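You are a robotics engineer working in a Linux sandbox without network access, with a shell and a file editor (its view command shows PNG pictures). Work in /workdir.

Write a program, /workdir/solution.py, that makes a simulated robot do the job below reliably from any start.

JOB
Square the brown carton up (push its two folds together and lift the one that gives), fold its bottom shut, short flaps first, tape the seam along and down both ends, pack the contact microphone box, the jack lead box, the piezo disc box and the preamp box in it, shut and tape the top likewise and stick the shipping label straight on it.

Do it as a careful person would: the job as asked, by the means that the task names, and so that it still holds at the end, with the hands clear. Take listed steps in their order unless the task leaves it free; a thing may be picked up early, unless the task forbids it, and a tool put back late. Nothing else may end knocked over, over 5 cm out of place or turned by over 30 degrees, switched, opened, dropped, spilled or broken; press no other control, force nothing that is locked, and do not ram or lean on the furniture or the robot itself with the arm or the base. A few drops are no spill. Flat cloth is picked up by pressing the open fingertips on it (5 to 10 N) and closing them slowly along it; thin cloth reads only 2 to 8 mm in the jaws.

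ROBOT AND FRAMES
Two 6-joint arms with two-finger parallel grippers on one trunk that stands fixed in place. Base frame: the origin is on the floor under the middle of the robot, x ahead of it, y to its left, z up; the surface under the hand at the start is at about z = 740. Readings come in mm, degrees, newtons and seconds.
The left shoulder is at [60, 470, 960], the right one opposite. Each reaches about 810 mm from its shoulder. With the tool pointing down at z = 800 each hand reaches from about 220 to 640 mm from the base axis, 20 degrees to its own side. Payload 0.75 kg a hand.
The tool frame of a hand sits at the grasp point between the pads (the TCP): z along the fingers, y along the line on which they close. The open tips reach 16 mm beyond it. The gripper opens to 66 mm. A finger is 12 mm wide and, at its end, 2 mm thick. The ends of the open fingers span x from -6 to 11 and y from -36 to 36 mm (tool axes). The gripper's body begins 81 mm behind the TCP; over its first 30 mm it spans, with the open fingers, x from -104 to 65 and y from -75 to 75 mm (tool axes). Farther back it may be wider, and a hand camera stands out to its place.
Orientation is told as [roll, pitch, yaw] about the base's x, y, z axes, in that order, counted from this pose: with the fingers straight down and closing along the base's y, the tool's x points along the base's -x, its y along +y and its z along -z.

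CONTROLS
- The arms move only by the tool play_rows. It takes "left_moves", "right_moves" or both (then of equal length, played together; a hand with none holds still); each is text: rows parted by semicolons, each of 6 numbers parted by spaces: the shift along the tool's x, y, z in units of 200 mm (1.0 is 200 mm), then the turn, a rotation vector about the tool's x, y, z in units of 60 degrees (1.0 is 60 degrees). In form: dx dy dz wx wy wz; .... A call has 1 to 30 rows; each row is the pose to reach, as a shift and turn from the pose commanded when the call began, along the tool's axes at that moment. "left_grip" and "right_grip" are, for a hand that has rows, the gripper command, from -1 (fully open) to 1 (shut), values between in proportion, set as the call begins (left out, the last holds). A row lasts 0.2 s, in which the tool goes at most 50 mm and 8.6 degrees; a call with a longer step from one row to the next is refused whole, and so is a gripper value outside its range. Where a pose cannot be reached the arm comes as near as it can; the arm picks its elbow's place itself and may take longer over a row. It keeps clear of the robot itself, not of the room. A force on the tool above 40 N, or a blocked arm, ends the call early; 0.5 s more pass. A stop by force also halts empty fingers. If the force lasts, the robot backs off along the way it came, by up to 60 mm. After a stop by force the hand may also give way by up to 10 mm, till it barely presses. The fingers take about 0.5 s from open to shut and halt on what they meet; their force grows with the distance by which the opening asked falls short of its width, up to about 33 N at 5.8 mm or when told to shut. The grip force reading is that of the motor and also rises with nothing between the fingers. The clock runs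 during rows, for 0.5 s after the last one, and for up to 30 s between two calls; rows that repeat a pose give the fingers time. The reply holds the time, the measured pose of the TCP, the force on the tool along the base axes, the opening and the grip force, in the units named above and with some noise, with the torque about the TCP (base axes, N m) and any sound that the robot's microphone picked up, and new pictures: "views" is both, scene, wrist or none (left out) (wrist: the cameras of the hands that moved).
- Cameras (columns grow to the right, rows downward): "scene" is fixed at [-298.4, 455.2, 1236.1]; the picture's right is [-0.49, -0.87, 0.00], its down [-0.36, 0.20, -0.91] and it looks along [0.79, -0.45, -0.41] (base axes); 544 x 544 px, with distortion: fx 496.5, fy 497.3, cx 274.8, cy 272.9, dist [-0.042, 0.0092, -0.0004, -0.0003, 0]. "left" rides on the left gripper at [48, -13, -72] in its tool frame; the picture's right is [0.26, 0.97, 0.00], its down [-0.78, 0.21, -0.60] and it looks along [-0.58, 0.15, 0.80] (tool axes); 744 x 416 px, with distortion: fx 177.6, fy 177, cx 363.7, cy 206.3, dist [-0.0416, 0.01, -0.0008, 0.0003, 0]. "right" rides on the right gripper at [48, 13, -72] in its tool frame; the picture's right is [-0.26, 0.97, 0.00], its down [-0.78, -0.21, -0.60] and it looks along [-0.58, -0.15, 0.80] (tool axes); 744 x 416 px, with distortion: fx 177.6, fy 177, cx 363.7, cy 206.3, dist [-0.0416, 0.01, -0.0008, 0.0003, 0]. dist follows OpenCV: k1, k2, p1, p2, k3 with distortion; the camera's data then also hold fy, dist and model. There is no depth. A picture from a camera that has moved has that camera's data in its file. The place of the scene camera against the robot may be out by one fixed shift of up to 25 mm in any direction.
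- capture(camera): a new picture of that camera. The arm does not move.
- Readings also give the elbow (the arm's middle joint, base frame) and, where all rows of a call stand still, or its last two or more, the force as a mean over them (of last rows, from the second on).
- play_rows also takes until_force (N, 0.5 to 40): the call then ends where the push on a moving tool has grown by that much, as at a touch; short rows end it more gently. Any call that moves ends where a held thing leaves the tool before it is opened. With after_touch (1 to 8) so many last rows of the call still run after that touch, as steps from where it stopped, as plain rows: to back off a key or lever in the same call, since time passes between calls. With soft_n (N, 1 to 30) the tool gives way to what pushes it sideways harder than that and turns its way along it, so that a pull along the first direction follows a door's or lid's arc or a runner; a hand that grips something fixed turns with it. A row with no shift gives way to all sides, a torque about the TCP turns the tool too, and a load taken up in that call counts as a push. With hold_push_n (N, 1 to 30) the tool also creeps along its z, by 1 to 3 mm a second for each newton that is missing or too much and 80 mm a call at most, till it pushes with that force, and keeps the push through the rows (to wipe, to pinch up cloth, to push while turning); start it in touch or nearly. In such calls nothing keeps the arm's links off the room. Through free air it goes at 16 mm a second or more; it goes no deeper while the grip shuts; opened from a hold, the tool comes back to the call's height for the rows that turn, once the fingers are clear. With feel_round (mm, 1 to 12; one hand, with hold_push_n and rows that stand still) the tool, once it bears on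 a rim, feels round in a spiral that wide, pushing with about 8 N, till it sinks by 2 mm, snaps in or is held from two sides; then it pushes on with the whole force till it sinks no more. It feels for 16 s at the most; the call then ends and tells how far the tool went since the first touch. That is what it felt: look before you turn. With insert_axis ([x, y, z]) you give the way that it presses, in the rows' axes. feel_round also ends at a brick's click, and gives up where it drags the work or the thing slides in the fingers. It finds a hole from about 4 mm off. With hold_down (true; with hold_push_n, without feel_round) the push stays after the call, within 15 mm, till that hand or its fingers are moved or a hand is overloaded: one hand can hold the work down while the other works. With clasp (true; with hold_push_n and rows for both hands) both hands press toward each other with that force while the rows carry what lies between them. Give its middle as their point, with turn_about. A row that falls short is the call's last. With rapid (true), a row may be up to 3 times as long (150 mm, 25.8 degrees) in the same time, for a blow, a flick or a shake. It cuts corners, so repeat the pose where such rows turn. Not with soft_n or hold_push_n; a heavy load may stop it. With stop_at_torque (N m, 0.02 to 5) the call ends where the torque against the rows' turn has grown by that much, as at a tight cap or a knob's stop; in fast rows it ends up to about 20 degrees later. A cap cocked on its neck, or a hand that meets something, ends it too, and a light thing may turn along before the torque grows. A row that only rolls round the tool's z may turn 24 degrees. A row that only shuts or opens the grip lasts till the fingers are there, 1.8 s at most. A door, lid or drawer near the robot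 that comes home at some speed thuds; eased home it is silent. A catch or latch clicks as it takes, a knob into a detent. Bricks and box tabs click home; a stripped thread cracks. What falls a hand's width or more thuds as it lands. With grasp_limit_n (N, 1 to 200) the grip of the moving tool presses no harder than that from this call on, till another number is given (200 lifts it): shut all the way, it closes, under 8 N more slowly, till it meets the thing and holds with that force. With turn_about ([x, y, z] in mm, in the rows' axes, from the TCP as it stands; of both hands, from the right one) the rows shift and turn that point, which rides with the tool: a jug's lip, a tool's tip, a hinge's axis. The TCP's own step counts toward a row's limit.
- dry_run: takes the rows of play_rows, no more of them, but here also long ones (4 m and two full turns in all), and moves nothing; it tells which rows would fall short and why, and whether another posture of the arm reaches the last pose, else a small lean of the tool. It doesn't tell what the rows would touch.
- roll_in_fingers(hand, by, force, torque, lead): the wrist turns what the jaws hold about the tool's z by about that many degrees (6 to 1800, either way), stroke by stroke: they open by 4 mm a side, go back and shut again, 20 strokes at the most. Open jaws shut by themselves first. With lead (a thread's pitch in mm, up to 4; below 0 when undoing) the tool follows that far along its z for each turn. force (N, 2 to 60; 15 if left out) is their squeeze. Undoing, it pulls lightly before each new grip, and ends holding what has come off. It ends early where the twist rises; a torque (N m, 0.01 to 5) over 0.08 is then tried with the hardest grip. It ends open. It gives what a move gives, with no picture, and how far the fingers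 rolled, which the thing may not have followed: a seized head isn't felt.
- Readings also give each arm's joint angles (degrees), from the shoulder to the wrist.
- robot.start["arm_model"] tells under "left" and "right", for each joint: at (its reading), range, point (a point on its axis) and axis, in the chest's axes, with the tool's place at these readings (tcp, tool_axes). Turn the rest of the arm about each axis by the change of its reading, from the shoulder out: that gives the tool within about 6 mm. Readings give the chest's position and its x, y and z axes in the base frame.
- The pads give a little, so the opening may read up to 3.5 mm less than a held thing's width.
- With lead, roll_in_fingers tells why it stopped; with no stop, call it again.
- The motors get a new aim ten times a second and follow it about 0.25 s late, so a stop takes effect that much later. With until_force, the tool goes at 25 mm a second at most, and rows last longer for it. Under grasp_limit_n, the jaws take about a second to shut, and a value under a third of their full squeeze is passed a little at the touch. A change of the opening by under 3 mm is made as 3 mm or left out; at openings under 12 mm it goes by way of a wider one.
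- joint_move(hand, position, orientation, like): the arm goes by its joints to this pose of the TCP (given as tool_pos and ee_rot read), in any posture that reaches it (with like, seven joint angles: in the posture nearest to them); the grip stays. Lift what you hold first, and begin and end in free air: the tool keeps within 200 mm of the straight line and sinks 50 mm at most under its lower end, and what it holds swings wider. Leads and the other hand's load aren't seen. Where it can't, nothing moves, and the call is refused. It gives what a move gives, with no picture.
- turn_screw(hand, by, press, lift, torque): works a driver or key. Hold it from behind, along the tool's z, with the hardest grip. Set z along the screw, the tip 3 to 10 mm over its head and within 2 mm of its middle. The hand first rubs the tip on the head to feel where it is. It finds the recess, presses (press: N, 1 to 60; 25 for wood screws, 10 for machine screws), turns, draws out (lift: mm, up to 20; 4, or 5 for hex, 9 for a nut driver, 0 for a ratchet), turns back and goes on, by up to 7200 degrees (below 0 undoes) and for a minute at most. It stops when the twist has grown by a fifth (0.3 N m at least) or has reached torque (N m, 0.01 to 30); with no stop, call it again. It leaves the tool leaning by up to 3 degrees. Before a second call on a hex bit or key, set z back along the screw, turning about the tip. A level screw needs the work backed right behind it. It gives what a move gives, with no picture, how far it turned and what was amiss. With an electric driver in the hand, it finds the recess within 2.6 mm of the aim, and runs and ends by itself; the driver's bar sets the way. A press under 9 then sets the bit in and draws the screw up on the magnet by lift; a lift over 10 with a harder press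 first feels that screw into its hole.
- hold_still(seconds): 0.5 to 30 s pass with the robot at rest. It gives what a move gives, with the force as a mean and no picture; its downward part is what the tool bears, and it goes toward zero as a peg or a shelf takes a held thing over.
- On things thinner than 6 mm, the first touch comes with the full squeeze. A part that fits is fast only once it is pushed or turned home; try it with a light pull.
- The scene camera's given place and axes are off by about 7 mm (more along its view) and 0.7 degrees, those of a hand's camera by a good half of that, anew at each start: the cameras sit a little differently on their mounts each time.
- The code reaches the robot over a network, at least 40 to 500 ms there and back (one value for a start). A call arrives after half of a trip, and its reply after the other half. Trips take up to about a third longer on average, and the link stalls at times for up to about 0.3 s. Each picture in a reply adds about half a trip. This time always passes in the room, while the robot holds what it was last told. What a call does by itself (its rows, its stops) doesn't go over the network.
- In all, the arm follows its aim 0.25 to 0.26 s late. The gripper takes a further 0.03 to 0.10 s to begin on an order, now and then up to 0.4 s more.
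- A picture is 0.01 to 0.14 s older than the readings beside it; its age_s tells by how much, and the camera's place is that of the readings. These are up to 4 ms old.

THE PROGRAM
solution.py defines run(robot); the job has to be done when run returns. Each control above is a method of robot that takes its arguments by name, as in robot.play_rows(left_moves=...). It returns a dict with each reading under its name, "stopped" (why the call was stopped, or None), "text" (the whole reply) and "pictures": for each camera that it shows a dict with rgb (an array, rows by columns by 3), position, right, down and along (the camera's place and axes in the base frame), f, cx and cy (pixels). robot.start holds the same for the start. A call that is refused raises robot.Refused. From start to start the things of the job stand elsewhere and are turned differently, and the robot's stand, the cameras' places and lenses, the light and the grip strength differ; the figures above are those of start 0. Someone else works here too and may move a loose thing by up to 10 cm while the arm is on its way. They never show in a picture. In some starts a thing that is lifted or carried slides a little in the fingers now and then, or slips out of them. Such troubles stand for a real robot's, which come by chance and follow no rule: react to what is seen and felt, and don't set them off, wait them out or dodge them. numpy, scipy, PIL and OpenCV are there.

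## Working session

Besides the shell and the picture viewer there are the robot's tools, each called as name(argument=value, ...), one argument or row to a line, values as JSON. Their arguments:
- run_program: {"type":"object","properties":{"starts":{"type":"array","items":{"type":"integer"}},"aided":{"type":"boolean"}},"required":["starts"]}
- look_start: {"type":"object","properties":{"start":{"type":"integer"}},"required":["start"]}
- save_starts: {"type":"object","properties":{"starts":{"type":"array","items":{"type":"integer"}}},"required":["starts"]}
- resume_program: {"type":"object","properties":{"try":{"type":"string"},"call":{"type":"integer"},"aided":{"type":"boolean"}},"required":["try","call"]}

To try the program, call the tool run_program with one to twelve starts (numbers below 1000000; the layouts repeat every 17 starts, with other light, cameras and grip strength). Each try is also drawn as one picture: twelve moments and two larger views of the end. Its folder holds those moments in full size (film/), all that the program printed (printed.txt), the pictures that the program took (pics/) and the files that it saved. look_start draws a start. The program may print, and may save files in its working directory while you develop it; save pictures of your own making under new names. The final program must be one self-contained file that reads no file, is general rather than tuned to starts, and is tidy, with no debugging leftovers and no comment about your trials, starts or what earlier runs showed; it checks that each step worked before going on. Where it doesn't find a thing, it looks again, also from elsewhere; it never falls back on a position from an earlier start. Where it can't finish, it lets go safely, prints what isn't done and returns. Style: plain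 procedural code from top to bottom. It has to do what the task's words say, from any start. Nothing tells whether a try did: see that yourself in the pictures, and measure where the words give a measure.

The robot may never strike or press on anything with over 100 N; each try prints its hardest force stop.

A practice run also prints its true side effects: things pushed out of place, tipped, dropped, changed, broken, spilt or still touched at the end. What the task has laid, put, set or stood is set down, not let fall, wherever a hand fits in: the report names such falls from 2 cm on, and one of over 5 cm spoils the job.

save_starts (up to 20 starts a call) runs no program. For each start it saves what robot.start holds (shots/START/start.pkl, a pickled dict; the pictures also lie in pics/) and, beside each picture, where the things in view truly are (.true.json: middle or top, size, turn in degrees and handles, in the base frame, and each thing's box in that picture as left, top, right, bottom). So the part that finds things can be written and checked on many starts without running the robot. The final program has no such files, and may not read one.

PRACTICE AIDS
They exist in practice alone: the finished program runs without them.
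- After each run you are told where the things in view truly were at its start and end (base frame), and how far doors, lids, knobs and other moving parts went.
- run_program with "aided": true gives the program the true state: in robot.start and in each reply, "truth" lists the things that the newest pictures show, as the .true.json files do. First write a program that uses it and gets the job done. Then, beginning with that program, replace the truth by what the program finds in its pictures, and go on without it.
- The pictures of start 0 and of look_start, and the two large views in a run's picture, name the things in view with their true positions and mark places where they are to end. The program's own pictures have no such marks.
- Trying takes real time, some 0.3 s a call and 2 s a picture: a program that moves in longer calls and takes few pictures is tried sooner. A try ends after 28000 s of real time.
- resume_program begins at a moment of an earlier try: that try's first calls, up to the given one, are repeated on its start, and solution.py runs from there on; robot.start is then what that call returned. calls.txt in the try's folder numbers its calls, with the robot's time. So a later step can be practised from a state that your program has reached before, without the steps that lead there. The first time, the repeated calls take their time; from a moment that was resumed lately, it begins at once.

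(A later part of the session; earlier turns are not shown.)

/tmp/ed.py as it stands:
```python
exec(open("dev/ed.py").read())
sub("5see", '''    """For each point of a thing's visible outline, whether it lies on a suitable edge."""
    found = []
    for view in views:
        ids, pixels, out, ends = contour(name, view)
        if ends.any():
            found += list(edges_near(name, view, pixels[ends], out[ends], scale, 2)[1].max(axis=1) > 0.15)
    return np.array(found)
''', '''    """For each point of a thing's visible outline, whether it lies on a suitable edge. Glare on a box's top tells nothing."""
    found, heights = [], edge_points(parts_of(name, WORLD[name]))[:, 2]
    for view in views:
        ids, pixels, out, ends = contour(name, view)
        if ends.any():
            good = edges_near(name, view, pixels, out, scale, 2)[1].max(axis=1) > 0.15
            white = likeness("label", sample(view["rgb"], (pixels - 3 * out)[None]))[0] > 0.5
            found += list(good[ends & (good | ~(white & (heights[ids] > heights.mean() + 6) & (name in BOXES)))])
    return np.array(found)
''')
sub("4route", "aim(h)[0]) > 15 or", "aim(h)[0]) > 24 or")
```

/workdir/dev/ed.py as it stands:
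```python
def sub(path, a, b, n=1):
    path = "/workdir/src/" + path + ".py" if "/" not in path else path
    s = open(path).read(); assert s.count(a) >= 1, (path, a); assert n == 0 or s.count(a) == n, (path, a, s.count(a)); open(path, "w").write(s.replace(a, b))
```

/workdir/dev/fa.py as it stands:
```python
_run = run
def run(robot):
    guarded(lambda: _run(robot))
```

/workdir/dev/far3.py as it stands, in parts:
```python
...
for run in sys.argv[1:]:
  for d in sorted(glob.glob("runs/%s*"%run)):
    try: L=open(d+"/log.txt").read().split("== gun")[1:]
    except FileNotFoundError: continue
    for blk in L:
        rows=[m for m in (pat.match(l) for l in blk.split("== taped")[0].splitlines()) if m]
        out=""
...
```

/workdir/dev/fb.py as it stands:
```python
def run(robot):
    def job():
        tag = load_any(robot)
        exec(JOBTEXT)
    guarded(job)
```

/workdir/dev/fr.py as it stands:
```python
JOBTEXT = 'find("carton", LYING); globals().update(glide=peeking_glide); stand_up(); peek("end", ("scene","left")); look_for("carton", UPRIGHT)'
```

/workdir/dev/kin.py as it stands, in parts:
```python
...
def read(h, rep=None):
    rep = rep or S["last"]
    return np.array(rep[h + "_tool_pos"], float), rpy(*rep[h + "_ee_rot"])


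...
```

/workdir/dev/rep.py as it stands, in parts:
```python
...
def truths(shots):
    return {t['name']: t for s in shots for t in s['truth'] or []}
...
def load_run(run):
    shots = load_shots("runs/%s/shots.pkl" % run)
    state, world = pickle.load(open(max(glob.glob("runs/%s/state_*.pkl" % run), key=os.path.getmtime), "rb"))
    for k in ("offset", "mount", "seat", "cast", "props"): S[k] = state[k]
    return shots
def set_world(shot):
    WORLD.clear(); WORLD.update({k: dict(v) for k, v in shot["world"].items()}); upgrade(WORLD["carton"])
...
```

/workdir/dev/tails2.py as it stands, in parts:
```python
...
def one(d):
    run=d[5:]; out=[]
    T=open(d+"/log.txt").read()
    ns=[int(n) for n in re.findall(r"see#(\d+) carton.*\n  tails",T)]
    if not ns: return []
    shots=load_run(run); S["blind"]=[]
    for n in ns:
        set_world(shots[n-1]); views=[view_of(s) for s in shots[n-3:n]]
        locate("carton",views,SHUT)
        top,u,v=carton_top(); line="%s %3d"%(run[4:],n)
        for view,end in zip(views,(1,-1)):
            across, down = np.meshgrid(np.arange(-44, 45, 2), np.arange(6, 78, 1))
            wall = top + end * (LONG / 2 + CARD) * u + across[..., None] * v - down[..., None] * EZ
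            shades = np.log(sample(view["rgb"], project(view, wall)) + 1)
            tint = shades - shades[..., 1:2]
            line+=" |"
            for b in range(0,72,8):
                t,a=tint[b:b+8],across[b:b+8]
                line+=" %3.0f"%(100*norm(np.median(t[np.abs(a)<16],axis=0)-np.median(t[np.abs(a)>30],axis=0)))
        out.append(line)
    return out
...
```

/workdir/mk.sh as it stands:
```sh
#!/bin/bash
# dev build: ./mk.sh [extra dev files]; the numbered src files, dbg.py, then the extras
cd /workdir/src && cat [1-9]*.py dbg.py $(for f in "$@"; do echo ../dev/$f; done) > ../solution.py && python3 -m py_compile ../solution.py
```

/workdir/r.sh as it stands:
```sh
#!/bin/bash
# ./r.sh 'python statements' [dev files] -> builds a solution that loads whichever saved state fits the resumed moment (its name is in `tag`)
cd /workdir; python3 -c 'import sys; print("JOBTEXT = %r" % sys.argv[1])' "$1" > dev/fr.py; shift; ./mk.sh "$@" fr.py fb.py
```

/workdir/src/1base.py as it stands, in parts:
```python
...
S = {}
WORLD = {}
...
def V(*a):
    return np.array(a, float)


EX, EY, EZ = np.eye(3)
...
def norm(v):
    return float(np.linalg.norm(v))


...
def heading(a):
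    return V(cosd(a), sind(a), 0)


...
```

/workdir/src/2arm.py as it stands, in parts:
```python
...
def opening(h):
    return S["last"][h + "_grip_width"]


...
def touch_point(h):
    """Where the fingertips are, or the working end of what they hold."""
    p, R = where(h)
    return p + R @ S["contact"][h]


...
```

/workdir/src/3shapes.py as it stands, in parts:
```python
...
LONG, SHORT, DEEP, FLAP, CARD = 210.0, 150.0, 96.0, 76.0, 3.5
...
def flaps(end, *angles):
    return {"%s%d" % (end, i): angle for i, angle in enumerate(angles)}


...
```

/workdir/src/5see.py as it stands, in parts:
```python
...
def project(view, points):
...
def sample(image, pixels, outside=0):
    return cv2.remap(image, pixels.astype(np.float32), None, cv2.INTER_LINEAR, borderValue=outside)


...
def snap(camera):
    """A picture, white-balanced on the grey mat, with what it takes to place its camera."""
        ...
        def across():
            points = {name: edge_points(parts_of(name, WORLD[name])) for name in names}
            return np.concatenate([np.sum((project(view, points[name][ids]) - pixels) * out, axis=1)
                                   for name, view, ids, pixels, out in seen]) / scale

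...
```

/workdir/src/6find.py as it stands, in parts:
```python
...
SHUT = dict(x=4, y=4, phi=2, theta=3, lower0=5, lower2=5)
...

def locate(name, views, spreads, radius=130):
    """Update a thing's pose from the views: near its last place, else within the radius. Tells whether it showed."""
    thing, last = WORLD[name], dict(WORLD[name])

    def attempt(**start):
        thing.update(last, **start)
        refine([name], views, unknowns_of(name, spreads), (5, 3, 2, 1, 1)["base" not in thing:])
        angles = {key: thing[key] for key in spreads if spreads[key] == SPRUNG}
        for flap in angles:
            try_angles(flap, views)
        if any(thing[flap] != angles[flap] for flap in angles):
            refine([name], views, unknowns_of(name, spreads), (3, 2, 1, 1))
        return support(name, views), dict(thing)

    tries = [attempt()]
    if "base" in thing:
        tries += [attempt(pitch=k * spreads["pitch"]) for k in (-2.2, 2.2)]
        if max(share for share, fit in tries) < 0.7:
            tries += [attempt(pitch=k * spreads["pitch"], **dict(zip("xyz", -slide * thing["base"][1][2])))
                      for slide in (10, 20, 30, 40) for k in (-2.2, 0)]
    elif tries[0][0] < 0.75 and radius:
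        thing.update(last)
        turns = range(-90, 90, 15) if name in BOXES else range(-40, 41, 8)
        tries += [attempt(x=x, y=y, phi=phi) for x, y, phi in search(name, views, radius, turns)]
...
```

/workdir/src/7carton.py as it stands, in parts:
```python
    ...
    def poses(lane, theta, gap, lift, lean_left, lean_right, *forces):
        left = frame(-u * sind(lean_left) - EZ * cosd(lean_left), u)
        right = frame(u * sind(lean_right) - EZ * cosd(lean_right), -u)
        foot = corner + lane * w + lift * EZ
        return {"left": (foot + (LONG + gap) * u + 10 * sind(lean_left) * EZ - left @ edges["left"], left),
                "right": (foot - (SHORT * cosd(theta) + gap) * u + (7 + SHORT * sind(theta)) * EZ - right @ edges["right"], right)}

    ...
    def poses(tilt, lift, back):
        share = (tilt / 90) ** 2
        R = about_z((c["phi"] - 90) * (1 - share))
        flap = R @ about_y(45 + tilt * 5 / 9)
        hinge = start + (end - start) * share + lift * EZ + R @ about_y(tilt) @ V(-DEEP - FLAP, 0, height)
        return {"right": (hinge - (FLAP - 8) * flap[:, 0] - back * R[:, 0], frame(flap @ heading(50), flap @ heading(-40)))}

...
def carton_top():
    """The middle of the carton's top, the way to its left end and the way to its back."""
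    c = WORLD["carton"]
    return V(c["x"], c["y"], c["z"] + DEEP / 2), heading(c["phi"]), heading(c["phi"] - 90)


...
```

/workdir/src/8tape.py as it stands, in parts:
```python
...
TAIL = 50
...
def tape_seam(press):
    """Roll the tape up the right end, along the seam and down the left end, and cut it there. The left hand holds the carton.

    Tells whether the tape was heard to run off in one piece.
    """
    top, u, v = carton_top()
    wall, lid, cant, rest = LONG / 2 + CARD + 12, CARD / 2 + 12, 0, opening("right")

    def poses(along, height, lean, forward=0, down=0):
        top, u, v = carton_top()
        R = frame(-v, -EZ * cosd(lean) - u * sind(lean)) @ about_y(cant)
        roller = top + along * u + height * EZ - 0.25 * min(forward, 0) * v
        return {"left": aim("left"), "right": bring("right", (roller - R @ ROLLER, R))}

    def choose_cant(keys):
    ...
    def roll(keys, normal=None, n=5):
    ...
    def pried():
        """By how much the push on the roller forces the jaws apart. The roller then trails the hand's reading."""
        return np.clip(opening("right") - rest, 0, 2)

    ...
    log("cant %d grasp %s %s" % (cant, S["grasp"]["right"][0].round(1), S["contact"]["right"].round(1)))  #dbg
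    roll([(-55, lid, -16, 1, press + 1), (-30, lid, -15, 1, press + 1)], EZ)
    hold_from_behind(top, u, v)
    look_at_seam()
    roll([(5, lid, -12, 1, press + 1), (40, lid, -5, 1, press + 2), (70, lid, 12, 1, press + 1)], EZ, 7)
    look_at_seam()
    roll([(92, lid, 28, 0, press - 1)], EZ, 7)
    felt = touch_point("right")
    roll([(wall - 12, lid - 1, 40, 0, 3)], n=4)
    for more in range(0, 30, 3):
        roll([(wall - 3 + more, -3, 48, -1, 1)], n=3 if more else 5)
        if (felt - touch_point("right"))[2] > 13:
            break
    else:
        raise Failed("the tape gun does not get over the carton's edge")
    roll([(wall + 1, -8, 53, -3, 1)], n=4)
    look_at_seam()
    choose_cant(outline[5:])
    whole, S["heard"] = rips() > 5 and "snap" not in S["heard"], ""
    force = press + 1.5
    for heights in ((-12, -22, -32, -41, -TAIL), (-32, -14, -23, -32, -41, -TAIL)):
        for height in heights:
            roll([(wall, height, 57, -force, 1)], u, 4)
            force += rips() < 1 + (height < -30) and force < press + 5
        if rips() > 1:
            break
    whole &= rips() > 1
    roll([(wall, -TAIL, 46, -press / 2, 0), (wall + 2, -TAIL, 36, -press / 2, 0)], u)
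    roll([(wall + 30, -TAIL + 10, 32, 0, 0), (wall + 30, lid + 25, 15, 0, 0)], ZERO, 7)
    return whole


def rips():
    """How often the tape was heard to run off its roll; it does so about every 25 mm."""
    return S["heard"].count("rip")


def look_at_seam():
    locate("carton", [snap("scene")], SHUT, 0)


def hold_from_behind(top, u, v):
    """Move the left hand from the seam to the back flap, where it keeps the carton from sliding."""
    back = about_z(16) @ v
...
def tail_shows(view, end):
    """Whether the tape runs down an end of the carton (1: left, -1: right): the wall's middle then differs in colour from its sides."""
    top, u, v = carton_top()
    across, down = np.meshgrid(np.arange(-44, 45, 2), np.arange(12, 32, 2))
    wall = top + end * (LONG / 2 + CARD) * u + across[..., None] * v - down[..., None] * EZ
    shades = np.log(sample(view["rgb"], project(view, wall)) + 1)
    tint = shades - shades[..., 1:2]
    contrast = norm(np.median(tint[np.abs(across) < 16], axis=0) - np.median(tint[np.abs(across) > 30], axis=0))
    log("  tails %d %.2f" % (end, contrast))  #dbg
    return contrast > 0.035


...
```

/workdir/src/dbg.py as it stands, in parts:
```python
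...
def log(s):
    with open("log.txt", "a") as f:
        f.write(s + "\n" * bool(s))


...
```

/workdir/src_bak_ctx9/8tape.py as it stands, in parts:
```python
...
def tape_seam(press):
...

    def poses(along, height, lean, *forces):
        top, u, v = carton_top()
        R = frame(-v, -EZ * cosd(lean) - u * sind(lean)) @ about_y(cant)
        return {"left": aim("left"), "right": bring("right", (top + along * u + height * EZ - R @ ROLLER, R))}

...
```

```bash
cd /workdir && python3 - <<'E'
exec(open("dev/ed.py").read())
sub("6find", '''def locate(name, views, spreads, radius=130):
    """Update a thing's pose from the views: near its last place, else within the radius. Tells whether it showed."""''',
'''def locate(name, views, spreads, radius=130, guesses=()):
    """Update a thing's pose from the views: near its last place or a guess, else within the radius. Tells whether it showed."""''')
sub("6find", "    tries = [attempt()]\n", "    tries = [attempt(**start) for start in ({}, *guesses)]\n")
sub("8tape", '''def look_at_seam():
    locate("carton", [snap("scene")], SHUT, 0)
''', '''def look_at_seam():
    """Follow the carton, which may sway toward its back while it stands on open flaps."""
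    c, (top, u, v) = WORLD["carton"], carton_top()
    swayed = dict(zip("xy", top + 14 * v), lower0=c["lower0"] + 11, lower2=c["lower2"] - 11)
    locate("carton", [snap("scene")], SHUT, 0, [swayed] * int(c["lower1"] < 45))
''')
sub("8tape", '''    across, down = np.meshgrid(np.arange(-44, 45, 2), np.arange(12, 32, 2))
    wall = top + end * (LONG / 2 + CARD) * u + across[..., None] * v - down[..., None] * EZ
    shades = np.log(sample(view["rgb"], project(view, wall)) + 1)
    tint = shades - shades[..., 1:2]
    contrast = norm(np.median(tint[np.abs(across) < 16], axis=0) - np.median(tint[np.abs(across) > 30], axis=0))
    log("  tails %d %.2f" % (end, contrast))  #dbg
    return contrast > 0.035
''', '''    across, down = np.meshgrid(np.arange(-44, 45, 2), np.arange(6, 46))
    wall = top + end * (LONG / 2 + CARD) * u + across[..., None] * v - down[..., None] * EZ
    shades, off = np.log(sample(view["rgb"], project(view, wall)) + 1), np.abs(across[0])
    contrasts = [norm(np.median(band[:, off < 16], axis=(0, 1)) - np.median(band[:, off > 30], axis=(0, 1)))
                 for band in np.split(shades - shades[..., 1:2], 5)]
    log("  tails %d %s" % (end, np.round(contrasts, 2)))  #dbg
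    return min(contrasts) > 0.035
''')
sub("8tape", '''    wall, lid, cant, rest = LONG / 2 + CARD + 12, CARD / 2 + 12, 0, opening("right")''',
'''    wall, lid, cant, aside, rest = LONG / 2 + CARD + 12, CARD / 2 + 12, 0, 0, opening("right")''')
sub("8tape", '''height * EZ - 0.25 * min(forward, 0) * v''', '''height * EZ + aside * v''')
sub("8tape", '''    roll([(wall - 12, lid - 1, 40, 0, 3)], n=4)
''', '''    for more in range(0, 20, 4):
        roll([(wall - 12 + more, lid - 1, 40, 0, 3)], n=4)
        if (felt - touch_point("right"))[2] > 5:
            break
''')
sub("8tape", '''    force = press + 1.5
    for heights in ((-12, -22, -32, -41, -TAIL), (-32, -14, -23, -32, -41, -TAIL)):
        for height in heights:
            roll([(wall, height, 57, -force, 1)], u, 4)
            force += rips() < 1 + (height < -30) and force < press + 5
        if rips() > 1:
            break
    whole &= rips() > 1
''', '''    force, drift = press + 1.5, np.interp(S["contact"]["right"][0], (130, 155), (0, 7))
    for heights in ((-12, -22, -32, -41, -TAIL), (-32, -14, -23, -32, -41, -TAIL)):
        for height in heights:
            aside = 2 + drift * max(pried(), 1)
            roll([(wall, height, 57, -force, 1)], u, 4)
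            force += rips() < 1 + (height < -30) and force < press + 5 and pried() < 1.6
        if rips() > (pried() < 1.6):
            break
    whole &= rips() > 0
''')
E
cat dev/rep.py
```

```text
"""Replay saved shots through snap()."""
import glob, sys, os
os.chdir('/workdir')
for f in sorted(glob.glob('src/[1-9]*.py')) + ['src/dbg.py']: exec(compile(open(f).read(), f, 'exec'))
np.set_printoptions(precision=1, suppress=True, linewidth=200)
def to_rpy(R): return Rotation.from_matrix(R @ DOWNWARD).as_euler("xyz", degrees=True)
def reply_of(shot):
    r = dict(time_s=shot.get('t', 0), pictures={shot['cam']: shot['pic']}, truth=shot['truth'])
    for h in HANDS:
        p, R = fk(h, shot['motors'][h])
        r.update({h + "_tool_pos": p, h + "_ee_rot": to_rpy(R), h + "_joint angles": np.insert(shot['motors'][h], 2, 0), h + "_grip_width": shot['width'][h]})
    return r
class Replay:
    def __init__(s, shots): s.start = reply_of(shots[0])
    def capture(s, camera):
        S['last'] = reply_of(s.shot); return dict(pictures=S['last']['pictures'], truth=s.shot['truth'])
def view_of(shot):
    S['robot'].shot = shot
    return snap(shot['cam'])
def load_shots(path):
    shots = pickle.load(open(path, 'rb'))
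    for x in shots:
        if x['pic']['rgb'].ndim == 1: x['pic']['rgb'] = cv2.imdecode(x['pic']['rgb'], -1)
    begin(Replay(shots)); return shots
def truths(shots):
    return {t['name']: t for s in shots for t in s['truth'] or []}
def calib(shots, views):
    c = WORLD["carton"] = dict(x=450, y=-20, z=0, phi=90, theta=2, tilt=0, lower=0, upper0=0, upper1=0, upper2=0, upper3=0)
    c['x'], c['y'], c['phi'] = search("carton", views[:1], 200, range(-20, 21, 10))[0]
    unk = [(c,'x',15),(c,'y',15),(c,'phi',5)]
    refine(["carton"], views[:1], unk, (3,2,1))
    unk += [(S['offset'][h], i, sp) for h in HANDS for i, sp in enumerate((1,.5,.5,3,2,3))] + [(S['mount'][h], i, sp) for h in HANDS for i, sp in enumerate((4,4,4,.3,.3,.3))] + [(S['mount']['scene'], i, sp) for i, sp in enumerate((12,12,12,.7,.7,.7))]
    refine(["carton"], views[:1]+views[3:], unk, (6,4,3,2))
    for v in views: mask(v)
    refine(["carton"], views[:1]+views[3:], unk, (1,1,1))
    return unk
def crop(view, name, half=70, zoom=3):
    im = overlay(view, [name], zoom); u = project(view, edge_points(parts_of(name, WORLD[name]))).mean(0)
    return cv2.getRectSubPix(im, (2*half*zoom, 2*half*zoom), tuple(float(v) for v in u*zoom))

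def load_run(run):
    shots = load_shots("runs/%s/shots.pkl" % run)
    state, world = pickle.load(open(max(glob.glob("runs/%s/state_*.pkl" % run), key=os.path.getmtime), "rb"))
    for k in ("offset", "mount", "seat", "cast", "props"): S[k] = state[k]
    return shots
def set_world(shot):
    WORLD.clear(); WORLD.update({k: dict(v) for k, v in shot["world"].items()}); upgrade(WORLD["carton"])
def carton_truth(shots):
    """middle, phi of the long walls, theta"""
    W = {k.replace("brown carton", "").strip(): v for k, v in truths(shots).items() if k.startswith("brown carton")}
    for a, b in (("", "back wall"), ("left wall", "right wall")):
        if a in W and b in W: return (V(*W[a]["centre"]) + W[b]["centre"]) / 2, W[""]["yaw"] % 180 if "" in W else np.nan
report = lambda *a: None
```

```bash
cd /workdir && python3 - <<'E'
exec(open("dev/ed.py").read())
sub("8tape", "def poses(along, height, lean, forward=0, down=0):", "def poses(along, height, lean, *forces):")
sub("8tape", "        if rips() > (pried() < 1.6):\n", "        if rips() > 1 or rips() and pried() >= 1.6:\n")
E
cat > dev/sway.py <<'E'
exec(open("dev/rep.py").read())
log = lambda s: None
def report(*a): pass
def keep_shot(*a): pass
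def one(d):
    run=d[5:]; out=[]
    T=open(d+"/log.txt").read().split("== s5")[0]
    shots=load_run(run); S["blind"]=[]
    for blk in T.split("== gun")[1:]:
        ns=[int(n) for n in re.findall(r"see#(\d+) carton",blk.split("== taped")[0])]
        if not ns: continue
        for mode in (0,1):
            line="%s m%d"%(run[4:],mode); c0=dict(shots[ns[0]-1]["world"]["carton"])
            for n in ns:
                set_world(shots[n-1]); WORLD["carton"].update(c0); S["robot"].shot=shots[n-1]
                c=WORLD["carton"]; top,u,v=carton_top()
                if mode: look_at_seam()
                else: locate("carton",[snap("scene")],SHUT,0)
                c0=dict(c)
                W={k.replace("brown carton","").strip():t for k,t in truths(shots[n-1:n]).items() if k.startswith("brown carton")}
                if "left wall" in W and "" in W:
                    phi=W[""]["yaw"]%180; uu,vv=heading(phi),heading(phi-90)
                    far=carton_top()[0]+106.75*carton_top()[1]-V(*W["left wall"]["centre"])
                    line+="  %3.0f,%3.0f,%3.0f"%(far@uu,far@vv,c["phi"]-phi)
                else: line+="     ?       "
            out.append(line)
    return out
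from multiprocessing import Pool
with Pool(4) as p:
    for o in p.map(one, sorted(d for r in sys.argv[1:] for d in glob.glob("runs/%s*"%r))): print("\n".join(o))
E
python3 dev/sway.py 108
```

```text
start233 m0     ?            ?          -3,  0, -1   -7, -1, -0   -5, -1, -1
start233 m1     ?            ?          -3,  0, -1   -7, -1, -0   -5, -1, -1
start234 m0   -1,  8,  0   -0, 10,  0    1, 11,  0    1, 10, -0    1, 10, -0
start234 m1   -1,  8,  0   -0, 10,  0    1, 11,  0    1, 10, -0    1, 10, -0
start235 m0   -1, -1,  0   -0, -1,  0    0, -1,  0   -1, -3,  0   -0, -2,  0
start235 m1   -1, -1,  0   -0, -1,  0    0, -1,  0   -1, -3,  0   -0, -2,  0

start237 m0   -3,  2,  0   -4,  2,  0   -3,  6,  0   -4,  5,  0   -4,  4,  0
start237 m1   -3,  2,  0   -4,  2,  0   -3,  6,  0   -4,  5,  0   -4,  4,  0
start238 m0    3,  1, -1    4,  1, -1    4,  3, -1    4,  1, -1    4,  1, -1
start238 m1    3,  1, -1    4,  1, -1    4,  3, -1    4,  1, -1    4,  1, -1
start239 m0    0, -3, -0    1, -0, -1    1,  1, -1   -1, -5, -1   -1, -7, -0
start239 m1    0, -3, -0    1, -0, -1    1,  1, -1   -1, -5, -1   -1, -7, -0
start239 m0   -0, -3, -0    1, -3, -0   -0, -4, -0    1, -3, -0    3,  1, -0
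start239 m1   -0, -3, -0    1, -3, -0   -0, -4, -0    1, -3, -0    3,  1, -0
start239 m0   -0, -4, -1    0, -4, -1   -0, -5, -1    1, -3, -1    3,  1, -1
start239 m1   -0, -4, -1    0, -4, -1   -0, -5, -1    1, -3, -1    3,  1, -1
start239 m0    0, -3, -1    0, -3, -1    2, -3, -1    3, -0, -1
start239 m1    0, -3, -1    0, -3, -1    2, -3, -1    3, -0, -1
start239 m0    0, -4, -1    0, -3, -1    0, -4, -1    1, -2, -1    3,  1, -1
start239 m1    0, -4, -1    0, -3, -1    0, -4, -1    1, -2, -1    3,  1, -1
start240 m0    0, -4, -1    0, -3, -1    1, -2, -0    0, -2, -1    1, -2, -1
start240 m1    0, -4, -1    0, -3, -1    1, -2, -0    0, -2, -1    1, -2, -1
start241 m0   -1, -7,  1   -1, -7,  1   -2, -6,  1   -3, -7,  1   -4, -7,  1
start241 m1   -1, -7,  1   -1, -7,  1   -2, -6,  1   -3, -7,  1   -4, -7,  1
start242 m0    2,  3,  0    2,  4,  0    2,  4,  0    0,  2,  0    2,  4,  0
start242 m1    2,  3,  0    2,  4,  0    2,  4,  0    0,  2,  0    2,  4,  0
start243 m0    2, -3, -0    1, -2, -0    1, -3, -0    0, -4, -0    1, -3, -0
start243 m1    2, -3, -0    1, -2, -0    1, -3, -0    0, -4, -0    1, -3, -0
start244 m0    0, -4,  1   -0, -4,  1    2, -2,  1   -0, -2,  1    0,-17,  4
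start244 m1    0, -4,  1   -0, -4,  1    2, -2,  1   -0, -2,  1    1, -1,  0
start244 m0    0, -1,  1    0, -1,  1    1, -1,  1    2, -3,  1    1, -1,  1
start244 m1    0, -1,  1    0, -1,  1    1, -1,  1    2, -3,  1    1, -1,  1
start244 m0    1, -1,  1    0, -1,  1    1, -1,  1    2, -2,  1    1, -2,  1
start244 m1    1, -1,  1    0, -1,  1    1, -1,  1    2, -2,  1    1, -2,  1
start244 m0    1, -2,  1    1, -1,  1    2, -1,  1    3, -2,  1    2, -2,  1
start244 m1    1, -2,  1    1, -1,  1    2, -1,  1    3, -2,  1    2, -2,  1
start244 m0    1, -2,  0    0, -2,  0    2, -1, -0    2, -3,  0    1, -2,  0
start244 m1    1, -2,  0    0, -2,  0    2, -1, -0    2, -3,  0    1, -2,  0
```

```bash
cd /workdir && ./r.sh 'log(str(tape_seam(7.5))); lay_back("right"); withdraw(["left"], 80*EZ); find("carton", LONG_FOLDED); WORLD["carton"].update(flaps("upper", 90, 92, 90, 92)); log(str(tails_show()))'
```

```text
(no output)
```

resume_program(
  try="108_start244",
  call=167,
  aided=true,
)

```text
start 244: the program ran to its end; ended at 521 s after 102 calls; force stops 0; side effects: none; picture: runs/114_start244/film.png
truly, at the start (base frame, mm): brown carton middle [425.0, 85.0, 742.0], turned -90.0 degrees; contact microphone box middle [520.0, 455.0, 763.0], turned 92.0 degrees; brown carton inside top [382.0, 85.0, 818.0], turned -90.0 degrees; jack lead box middle [394.0, 381.0, 765.0], turned 175.0 degrees; piezo disc box middle [557.0, 289.0, 763.0], turned -170.0 degrees; preamp box middle [310.0, 347.0, 766.0], turned 160.0 degrees; shipping label middle [437.0, -427.0, 815.0], turned -81.0 degrees; order board middle [452.0, 339.0, 744.0], turned -96.0 degrees; brown carton back bottom flap middle [338.0, -65.0, 751.0], turned to 0.0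 degrees (shut 90.0, open 0.0); brown carton left bottom flap middle [342.0, 115.0, 748.0], turned to 0.0 degrees (shut 90.0, open 0.0); brown carton left wall middle [425.0, 115.0, 748.0], turned to 2.0 degrees (shut 90.0, open 0.0); brown carton back wall middle [425.0, -65.0, 751.0], turned to 178.0 degrees (shut 90.0, open 0.0); brown carton front bottom flap middle [338.0, 85.0, 742.0], turned to 0.0 degrees (shut 90.0, open 0.0); brown carton left top flap middle [507.0, 115.0, 748.0], turned to 0.0 degrees (shut 90.0, open 0.0); brown carton front top flap middle [511.0, 85.0, 742.0], turned to 0.0 degrees (shut 90.0, open 0.0); brown carton back top flap middle [511.0, -65.0, 751.0], turned to 0.0 degrees (shut 90.0, open 0.0)
truly, at the end (base frame, mm): brown carton middle [340.0, -102.0, 864.0], turned -37.0 degrees; contact microphone box middle [520.0, 455.0, 763.0], turned 92.0 degrees; brown carton inside top [386.0, -40.0, 906.0], turned -37.0 degrees; jack lead box middle [394.0, 381.0, 765.0], turned 175.0 degrees; piezo disc box middle [557.0, 289.0, 763.0], turned -170.0 degrees; preamp box middle [310.0, 347.0, 766.0], turned 160.0 degrees; shipping label middle [437.0, -427.0, 815.0], turned -81.0 degrees; brown carton left bottom flap middle [329.0, 3.0, 908.0], turned to 90.0 degrees (shut 90.0, open 0.0); brown carton left wall middle [298.0, 25.0, 864.0], turned to 91.9 degrees (shut 90.0, open 0.0); brown carton right bottom flap middle [438.0, -81.0, 908.0], turned to 90.0 degrees (shut 90.0, open 0.0); brown carton right wall middle [469.0, -103.0, 864.0], turned to 91.9 degrees (shut 90.0, open 0.0); brown carton back bottom flap middle [405.0, -6.0, 912.0], turned to 90.3 degrees (shut 90.0, open 0.0); brown carton front bottom flap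 middle [363.0, -71.0, 912.0], turned to 90.2 degrees (shut 90.0, open 0.0); brown carton back wall middle [427.0, 24.0, 864.0], turned to 88.1 degrees (shut 90.0, open 0.0); brown carton left top flap middle [297.0, 25.0, 782.0], turned to -1.2 degrees (shut 90.0, open 0.0); brown carton right top flap middle [469.0, -102.0, 782.0], turned to 1.1 degrees (shut 90.0, open 0.0)
truly, parts that move: brown carton back bottom flap turns from 90 (shut) to 0 (open) degrees: 0 at the start, 0 to 90.3 on the way, 90.3 at the end; brown carton left bottom flap turns from 90 (shut) to 0 (open) degrees: 0 at the start, 0 to 90 on the way, 90 at the end; brown carton left wall turns from 90 (shut) to 0 (open) degrees: 2 at the start, 2 to 92.4 on the way, 91.9 at the end; brown carton back wall turns from 90 (shut) to 0 (open) degrees: 178 at the start, 87.6 to 178 on the way, 88.1 at the end; brown carton front bottom flap turns from 90 (shut) to 0 (open) degrees: 0 at the start, 0 to 90.3 on the way, 90.2 at the end; brown carton left top flap turns from 90 (shut) to 0 (open) degrees: 0 at the start, -1.3 to 0 on the way, -1.2 at the end; brown carton front top flap turns from 90 (shut) to 0 (open) degrees: 0 at the start, 0 to 1.1 on the way, 1.1 at the end; brown carton back top flap turns from 90 (shut) to 0 (open) degrees: 0 at the start, 0 to 0 on the way, 0 at the end
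```

resume_program(
  try="108_start239",
  call=172,
  aided=true,
)

```text
start 239: the program ran to its end; ended at 464 s after 103 calls; force stops 0; side effects: none; picture: runs/115_start239/film.png
truly, at the start (base frame, mm): brown carton middle [474.0, 35.0, 742.0], turned -90.0 degrees; contact microphone box middle [589.0, 403.0, 766.0], turned 26.0 degrees; brown carton inside top [432.0, 35.0, 818.0], turned -90.0 degrees; jack lead box middle [510.0, 260.0, 765.0], turned 84.0 degrees; piezo disc box middle [629.0, 251.0, 760.0], turned -130.0 degrees; preamp box middle [358.0, 365.0, 766.0], turned 18.0 degrees; shipping label middle [500.0, -476.0, 815.0], turned -92.0 degrees; brown carton back bottom flap middle [388.0, -115.0, 751.0], turned to 0.0 degrees (shut 90.0, open 0.0); brown carton left bottom flap middle [392.0, 65.0, 748.0], turned to 0.0 degrees (shut 90.0, open 0.0); order board middle [466.0, 313.0, 744.0], turned -99.0 degrees; brown carton left wall middle [474.0, 65.0, 748.0], turned to 2.0 degrees (shut 90.0, open 0.0); brown carton front bottom flap middle [388.0, 35.0, 742.0], turned to 0.0 degrees (shut 90.0, open 0.0); brown carton back wall middle [475.0, -115.0, 751.0], turned to 178.0 degrees (shut 90.0, open 0.0); brown carton left top flap middle [557.0, 65.0, 748.0], turned to 0.0 degrees (shut 90.0, open 0.0); brown carton front top flap middle [561.0, 35.0, 742.0], turned to 0.0 degrees (shut 90.0, open 0.0); brown carton back top flap middle [561.0, -115.0, 751.0], turned to 0.0 degrees (shut 90.0, open 0.0)
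truly, at the end (base frame, mm): brown carton middle [345.0, -92.0, 864.0], turned -38.0 degrees; contact microphone box middle [589.0, 403.0, 766.0], turned 26.0 degrees; brown carton inside top [392.0, -31.0, 906.0], turned -38.0 degrees; jack lead box middle [510.0, 260.0, 765.0], turned 84.0 degrees; piezo disc box middle [629.0, 251.0, 760.0], turned -130.0 degrees; preamp box middle [358.0, 365.0, 766.0], turned 18.0 degrees; shipping label middle [500.0, -476.0, 815.0], turned -92.0 degrees; brown carton left bottom flap middle [336.0, 13.0, 907.0], turned to 92.1 degrees (shut 90.0, open 0.0); brown carton right bottom flap middle [444.0, -73.0, 907.0], turned to 90.9 degrees (shut 90.0, open 0.0); brown carton left wall middle [305.0, 35.0, 864.0], turned to 91.7 degrees (shut 90.0, open 0.0); brown carton right wall middle [475.0, -95.0, 864.0], turned to 91.7 degrees (shut 90.0, open 0.0); brown carton front bottom flap middle [368.0, -62.0, 912.0], turned to 90.2 degrees (shut 90.0, open 0.0); brown carton back bottom flap middle [412.0, 2.0, 911.0], turned to 90.4 degrees (shut 90.0, open 0.0); brown carton back wall middle [435.0, 32.0, 863.0], turned to 88.3 degrees (shut 90.0, open 0.0); brown carton left top flap middle [304.0, 35.0, 781.0], turned to -1.2 degrees (shut 90.0, open 0.0); brown carton right top flap middle [474.0, -95.0, 781.0], turned to 1.2 degrees (shut 90.0, open 0.0)
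truly, parts that move: brown carton back bottom flap turns from 90 (shut) to 0 (open) degrees: 0 at the start, 0 to 90.4 on the way, 90.4 at the end; brown carton left bottom flap turns from 90 (shut) to 0 (open) degrees: 0 at the start, 0 to 92.1 on the way, 92.1 at the end; brown carton left wall turns from 90 (shut) to 0 (open) degrees: 2 at the start, 2 to 92.3 on the way, 91.7 at the end; brown carton front bottom flap turns from 90 (shut) to 0 (open) degrees: 0 at the start, 0 to 90.4 on the way, 90.2 at the end; brown carton back wall turns from 90 (shut) to 0 (open) degrees: 178 at the start, 87.7 to 178 on the way, 88.3 at the end; brown carton left top flap turns from 90 (shut) to 0 (open) degrees: 0 at the start, -1.3 to 0 on the way, -1.2 at the end; brown carton front top flap turns from 90 (shut) to 0 (open) degrees: 0 at the start, -0.4 to 5.5 on the way, -0.4 at the end; brown carton back top flap turns from 90 (shut) to 0 (open) degrees: 0 at the start, -0.4 to 18.7 on the way, 8.3 at the end
```

```bash
cd /workdir && cut -c1-130 runs/114_start244/log.txt | sed -n '/^ *-80 /,$p'; cut -c1-130 runs/115_start239/log.txt
```

```text
   -80  14 -18 read [-77,-4,11] F [-6,9,7] w 21.9 true [-76,-3,10] lean -17 tip -4 c [0,-3] L[-1,0,0] r
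  see#6 gun 0.78* [2,0,0] phi 0 tilt 94 || err [0, -1, -1] yaw 51 tilt 94
cant 0 grasp [ 6.8 -0.3 -4.8] [129.1  32.7 135.9]
   -55  14 -16 read [-53,-4,6] F [-6,10,7] w 22.0 true [-48,-2,11] lean -18 tip 0 c [0,-3] L[-1,0,0] rr
   -30  14 -15 read [-31,-2,5] F [-5,10,8] w 22.2 true [-24,0,10] lean -17 tip -0 c [0,-3] L[-1,0,0] r
behind t=434.5 | l [413,30,930] off [1,1,3] F [0,2,24] w 64.8
  see#7 carton 0.97* [382,-38,867] phi 144 th 92 90/92/90/92 || [384,-38,864] yaw -37 tilt 90 phi 143 th 92 b 90/90/90/90 t ?/-1/?
     5  14 -12 read [6,-1,5] F [-3,3,5] w 22.2 true [14,-3,10] lean -15 tip 1 c [-2,2] L[0,-1,-2] rr
    40  14  -5 read [38,-1,5] F [-2,7,10] w 22.2 true [47,-1,10] lean -7 tip 0 c [-2,2] L[0,-1,-2] r
    70  14  12 read [67,1,8] F [-3,-5,6] w 21.9 true [66,0,11] lean 14 tip 0 c [-1,1] L[0,-1,-2] r
  see#8 carton 0.95* [383,-40,867] phi 143 th 92 90/92/90/92 || [383,-39,864] yaw -37 tilt 90 phi 143 th 92 b 90/90/90/90 t ?/-1/?
    92  14  28 read [81,0,7] F [-5,-8,1] w 21.9 true [80,-1,10] lean 31 tip 1 c [0,1] L[0,-1,-3] 
   108  13  40 read [119,-1,-3] F [-7,-10,-7] w 21.9 true [118,-1,0] lean 39 tip 0 c [0,1] L[0,-1,-2] r
   118  -3  48 read [120,0,-16] F [-10,-11,-7] w 21.9 true [119,0,-13] lean 47 tip -0 c [0,1] L[0,0,-3] 
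   122  -8  53 read [119,1,-21] F [-9,-12,-6] w 21.9 true [120,2,-20] lean 52 tip -0 c [0,1] L[0,0,-2] 
  see#9 carton 0.96* [383,-41,867] phi 144 th 91 90/92/90/92 || [384,-39,864] yaw -37 tilt 90 phi 143 th 92 b 90/90/90/90 t ?/-1/?
   120 -12  57 read [106,1,-24] F [-6,-14,-6] w 23.2 true [121,2,-36] lean 50 tip 0 c [0,3] L[0,0,-2] r
   120 -22  57 read [107,2,-39] F [19,14,-4] w 23.2 true [120,3,-52] lean 52 tip 1 c [0,3] L[0,0,-3] r
   120 -32  57 read [106,1,-38] F [19,14,-4] w 23.2 true [121,1,-51] lean 51 tip 1 c [0,2] L[0,0,-3] 
   120 -41  57 read [106,1,-41] F [17,12,-3] w 23.2 true [120,0,-54] lean 51 tip 1 c [0,2] L[0,0,-3] 
   120 -50  57 read [107,1,-48] F [15,12,-4] w 23.2 true [120,1,-60] lean 51 tip 0 c [0,2] L[1,-1,-3] 
   120 -50  46 read [105,2,-37] F [12,14,-5] w 23.2 true [121,2,-46] lean 40 tip -1 c [0,2] L[1,-1,-2] 
   122 -50  36 read [108,0,-47] F [9,13,-4] w 23.2 true [126,1,-53] lean 30 tip -1 c [0,2] L[1,-1,-2] 
   150 -40  32 read [159,2,-36] F [-8,-11,-6] w 23.2 true [177,2,-40] lean 24 tip -1 c [0,2] L[0,0,-2] 
   150  39  15 read [153,2,36] F [3,6,-8] w 23.0 true [169,5,36] lean 10 tip -1 c [0,2] L[0,0,-3] snap
True
laid back t=499.3 | r [390,-275,762] off [2,0,3] F [-2,0,7] w 21.9
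  see#12 carton 0.90 [382,-39,867] phi 143 th 92 89/92/76/92 || [384,-39,864] yaw -37 tilt 90 phi 143 th 92 b 90/90/90/90 t ?/-1/1
  see#15 carton 0.87 [382,-38,867] phi 142 th 93 90/92/90/92 || [384,-39,864] yaw -37 tilt 90 phi 143 th 92 b 90/90/90/90 t ?/-1/?
  tails 1 [0.77 0.76 0.75 0.75 0.75]
  tails -1 [0.23 0.18 0.16 0.16 0.16]
True
loaded 108_start239/state_gun.pkl 0.06
  see#1 carton 0.88* [383,-38,866] phi 142 th 93 90/92/90/92 || [386,-36,864] yaw -38 tilt 90 phi 142 th 92 b 90/92/90/? t 4/-1/6/
  see#3 gun 0.72* [1,-1,2] phi 1 tilt 91 || err [-4, -6, -2] yaw 41 tilt 91
cant 0 grasp [ 6.   0.3 -6. ] [124.8  33.2 137.7]
  -142 -50 -40 read [-142,-1,-46] F [-2,1,-1] w 21.9 true [-143,7,-45] lean -39 tip -0 c [0,2] L[-2,-7,1] 
  see#4 carton 0.87* [383,-36,866] phi 141 th 93 90/92/90/92 || [386,-35,864] yaw -37 tilt 90 phi 143 th 92 b 90/92/90/90 t ?/-1/?
  -130 -50 -40 read [-131,-1,-55] F [-15,16,-4] w 21.9 true [-131,8,-52] lean -40 tip -0 c [-1,-1] L[-2,-5,2] 
  -120 -50 -40 read [-116,-4,-48] F [-19,14,-4] w 22.3 true [-122,4,-53] lean -37 tip -0 c [-1,-5] L[-2,-2,3] r
  -120 -32 -38 read [-111,-3,-32] F [-8,2,-10] w 22.5 true [-123,6,-42] lean -33 tip -0 c [-1,-5] L[-2,-1,2] 
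  -120 -12 -30 read [-109,2,-10] F [-16,15,-2] w 22.8 true [-125,9,-21] lean -23 tip -0 c [-1,-5] L[-2,-1,2] rr
  -120  -6 -26 read [-108,2,-4] F [-13,14,-1] w 22.8 true [-122,10,-12] lean -21 tip -0 c [-1,-5] L[-2,-1,2] 
  -116   9 -21 read [-110,1,8] F [-10,11,-2] w 22.1 true [-116,9,6] lean -18 tip -1 c [-1,-5] L[-2,-2,2] 
  -114   9 -21 read [-108,2,11] F [-12,16,1] w 22.1 true [-113,10,9] lean -18 tip -1 c [-1,-5] L[-2,-2,2] 
  -110  10 -21 read [-101,3,13] F [-9,14,0] w 22.1 true [-101,11,11] lean -20 tip -0 c [-1,-5] L[-2,-1,2] 
  -108  10 -21 read [-97,3,12] F [-10,15,2] w 21.9 true [-99,10,10] lean -20 tip -0 c [-1,-5] L[-1,-1,2] 
  -103  14 -20 read [-95,1,11] F [-9,14,3] w 21.9 true [-96,7,11] lean -19 tip -0 c [-1,-5] L[-2,0,2] 
   -80  14 -18 read [-76,-3,9] F [-7,10,7] w 21.9 true [-75,5,11] lean -18 tip -0 c [-1,-6] L[-2,0,2] r
  see#6 gun 0.74* [1,0,-0] phi 0 tilt 89 || err [-4, -6, -3] yaw 40 tilt 90
cant 2 grasp [ 6.7  0.3 -5. ] [126.4  33.3 137.9]
   -55  14 -16 read [-56,-2,8] F [-6,9,8] w 21.9 true [-54,4,12] lean -16 tip -2 c [-1,-6] L[-2,0,2] r
   -30  14 -15 read [-32,0,8] F [-5,11,7] w 21.9 true [-28,4,11] lean -15 tip -1 c [-1,-6] L[-1,0,2] r
behind t=376.1 | l [408,20,929] off [-1,-3,2] F [2,-2,21] w 65.8
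  see#7 carton 0.89* [382,-38,866] phi 141 th 93 90/92/90/92 || [384,-38,864] yaw -38 tilt 90 phi 142 th 92 b 90/92/90/? t 1/-1/?/
     5  14 -12 read [8,-1,9] F [-3,9,8] w 21.9 true [12,2,12] lean -13 tip -1 c [-1,1] L[1,3,-3] r
    40  14  -5 read [39,-4,7] F [-1,-4,-3] w 22.1 true [42,-4,11] lean -5 tip 0 c [-1,1] L[1,3,-3] r
    70  14  12 read [68,2,9] F [-4,-7,2] w 21.9 true [70,-1,11] lean 13 tip 0 c [-1,8] L[0,3,-2] rr
  see#8 carton 0.86* [385,-37,866] phi 142 th 92 90/92/90/92 || [388,-31,864] yaw -38 tilt 90 phi 142 th 92 b 90/92/90/? t 7/-1/?/
    92  14  28 read [85,1,9] F [-7,-9,-1] w 21.9 true [86,0,11] lean 30 tip 0 c [1,8] L[0,3,-1] 
   108  13  40 read [117,0,-1] F [-10,-13,-8] w 21.9 true [119,-1,1] lean 39 tip -0 c [1,9] L[-1,3,-1] r
   118  -3  48 read [119,2,-10] F [-11,-12,-8] w 21.9 true [122,-1,-9] lean 47 tip -0 c [1,9] L[-1,3,-1] 
   122  -8  53 read [118,4,-17] F [-12,-13,-8] w 21.9 true [121,2,-16] lean 52 tip -1 c [1,10] L[0,3,-1] 
  see#9 carton 0.81* [387,-35,866] phi 142 th 92 90/92/90/92 || [390,-28,864] yaw -38 tilt 90 phi 142 th 92 b 90/92/90/? t 9/-1/?/
   120 -12  57 read [107,5,-20] F [10,4,-3] w 22.8 true [121,4,-33] lean 51 tip 0 c [1,11] L[0,3,-1] r
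   120 -22  57 read [107,14,-22] F [19,18,-3] w 23.0 true [121,13,-33] lean 50 tip -1 c [0,13] L[0,3,-1] 
   120 -32  57 read [106,11,-25] F [16,14,-4] w 23.0 true [121,11,-37] lean 49 tip -1 c [1,13] L[0,3,-1] 
   120 -41  57 read [106,6,-36] F [12,10,-6] w 23.0 true [120,5,-47] lean 50 tip -0 c [1,13] L[0,2,0] 
   120 -50  57 read [106,3,-47] F [17,16,-4] w 23.0 true [121,2,-59] lean 50 tip 0 c [1,13] L[0,2,0] r
   120 -50  46 read [120,-6,-55] F [13,16,-3] w 22.8 true [135,-5,-64] lean 40 tip 1 c [1,21] L[0,1,1] 
   122 -50  36 read [115,-15,-60] F [12,15,-3] w 22.5 true [129,-9,-65] lean 33 tip 2 c [1,21] L[0,0,1] 
   150 -40  32 read [164,-4,-44] F [-10,-13,-8] w 22.5 true [178,0,-48] lean 26 tip -0 c [1,21] L[0,0,1] 
   150  39  15 read [155,0,34] F [2,2,-9] w 22.3 true [167,6,34] lean 11 tip -1 c [1,21] L[0,0,1] snap
True
laid back t=436.9 | r [430,-339,762] off [1,1,3] F [-2,-2,8] w 21.9
  see#12 carton 0.86 [385,-34,866] phi 142 th 92 87/92/75/92 || [390,-30,864] yaw -38 tilt 90 phi 143 th 92 b 90/92/90/91 t 8/-1/-
  see#15 carton 0.85 [386,-33,866] phi 142 th 92 90/92/90/92 || [390,-30,864] yaw -38 tilt 90 phi 143 th 92 b 90/92/90/91 t ?/-1/?
  tails 1 [0.75 0.71 0.67 0.67 0.61]
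  tails -1 [0.3  0.24 0.21 0.19 0.17]
True
```

```bash
cd /workdir && ./mk.sh fa.py
```

```text
(no output)
```

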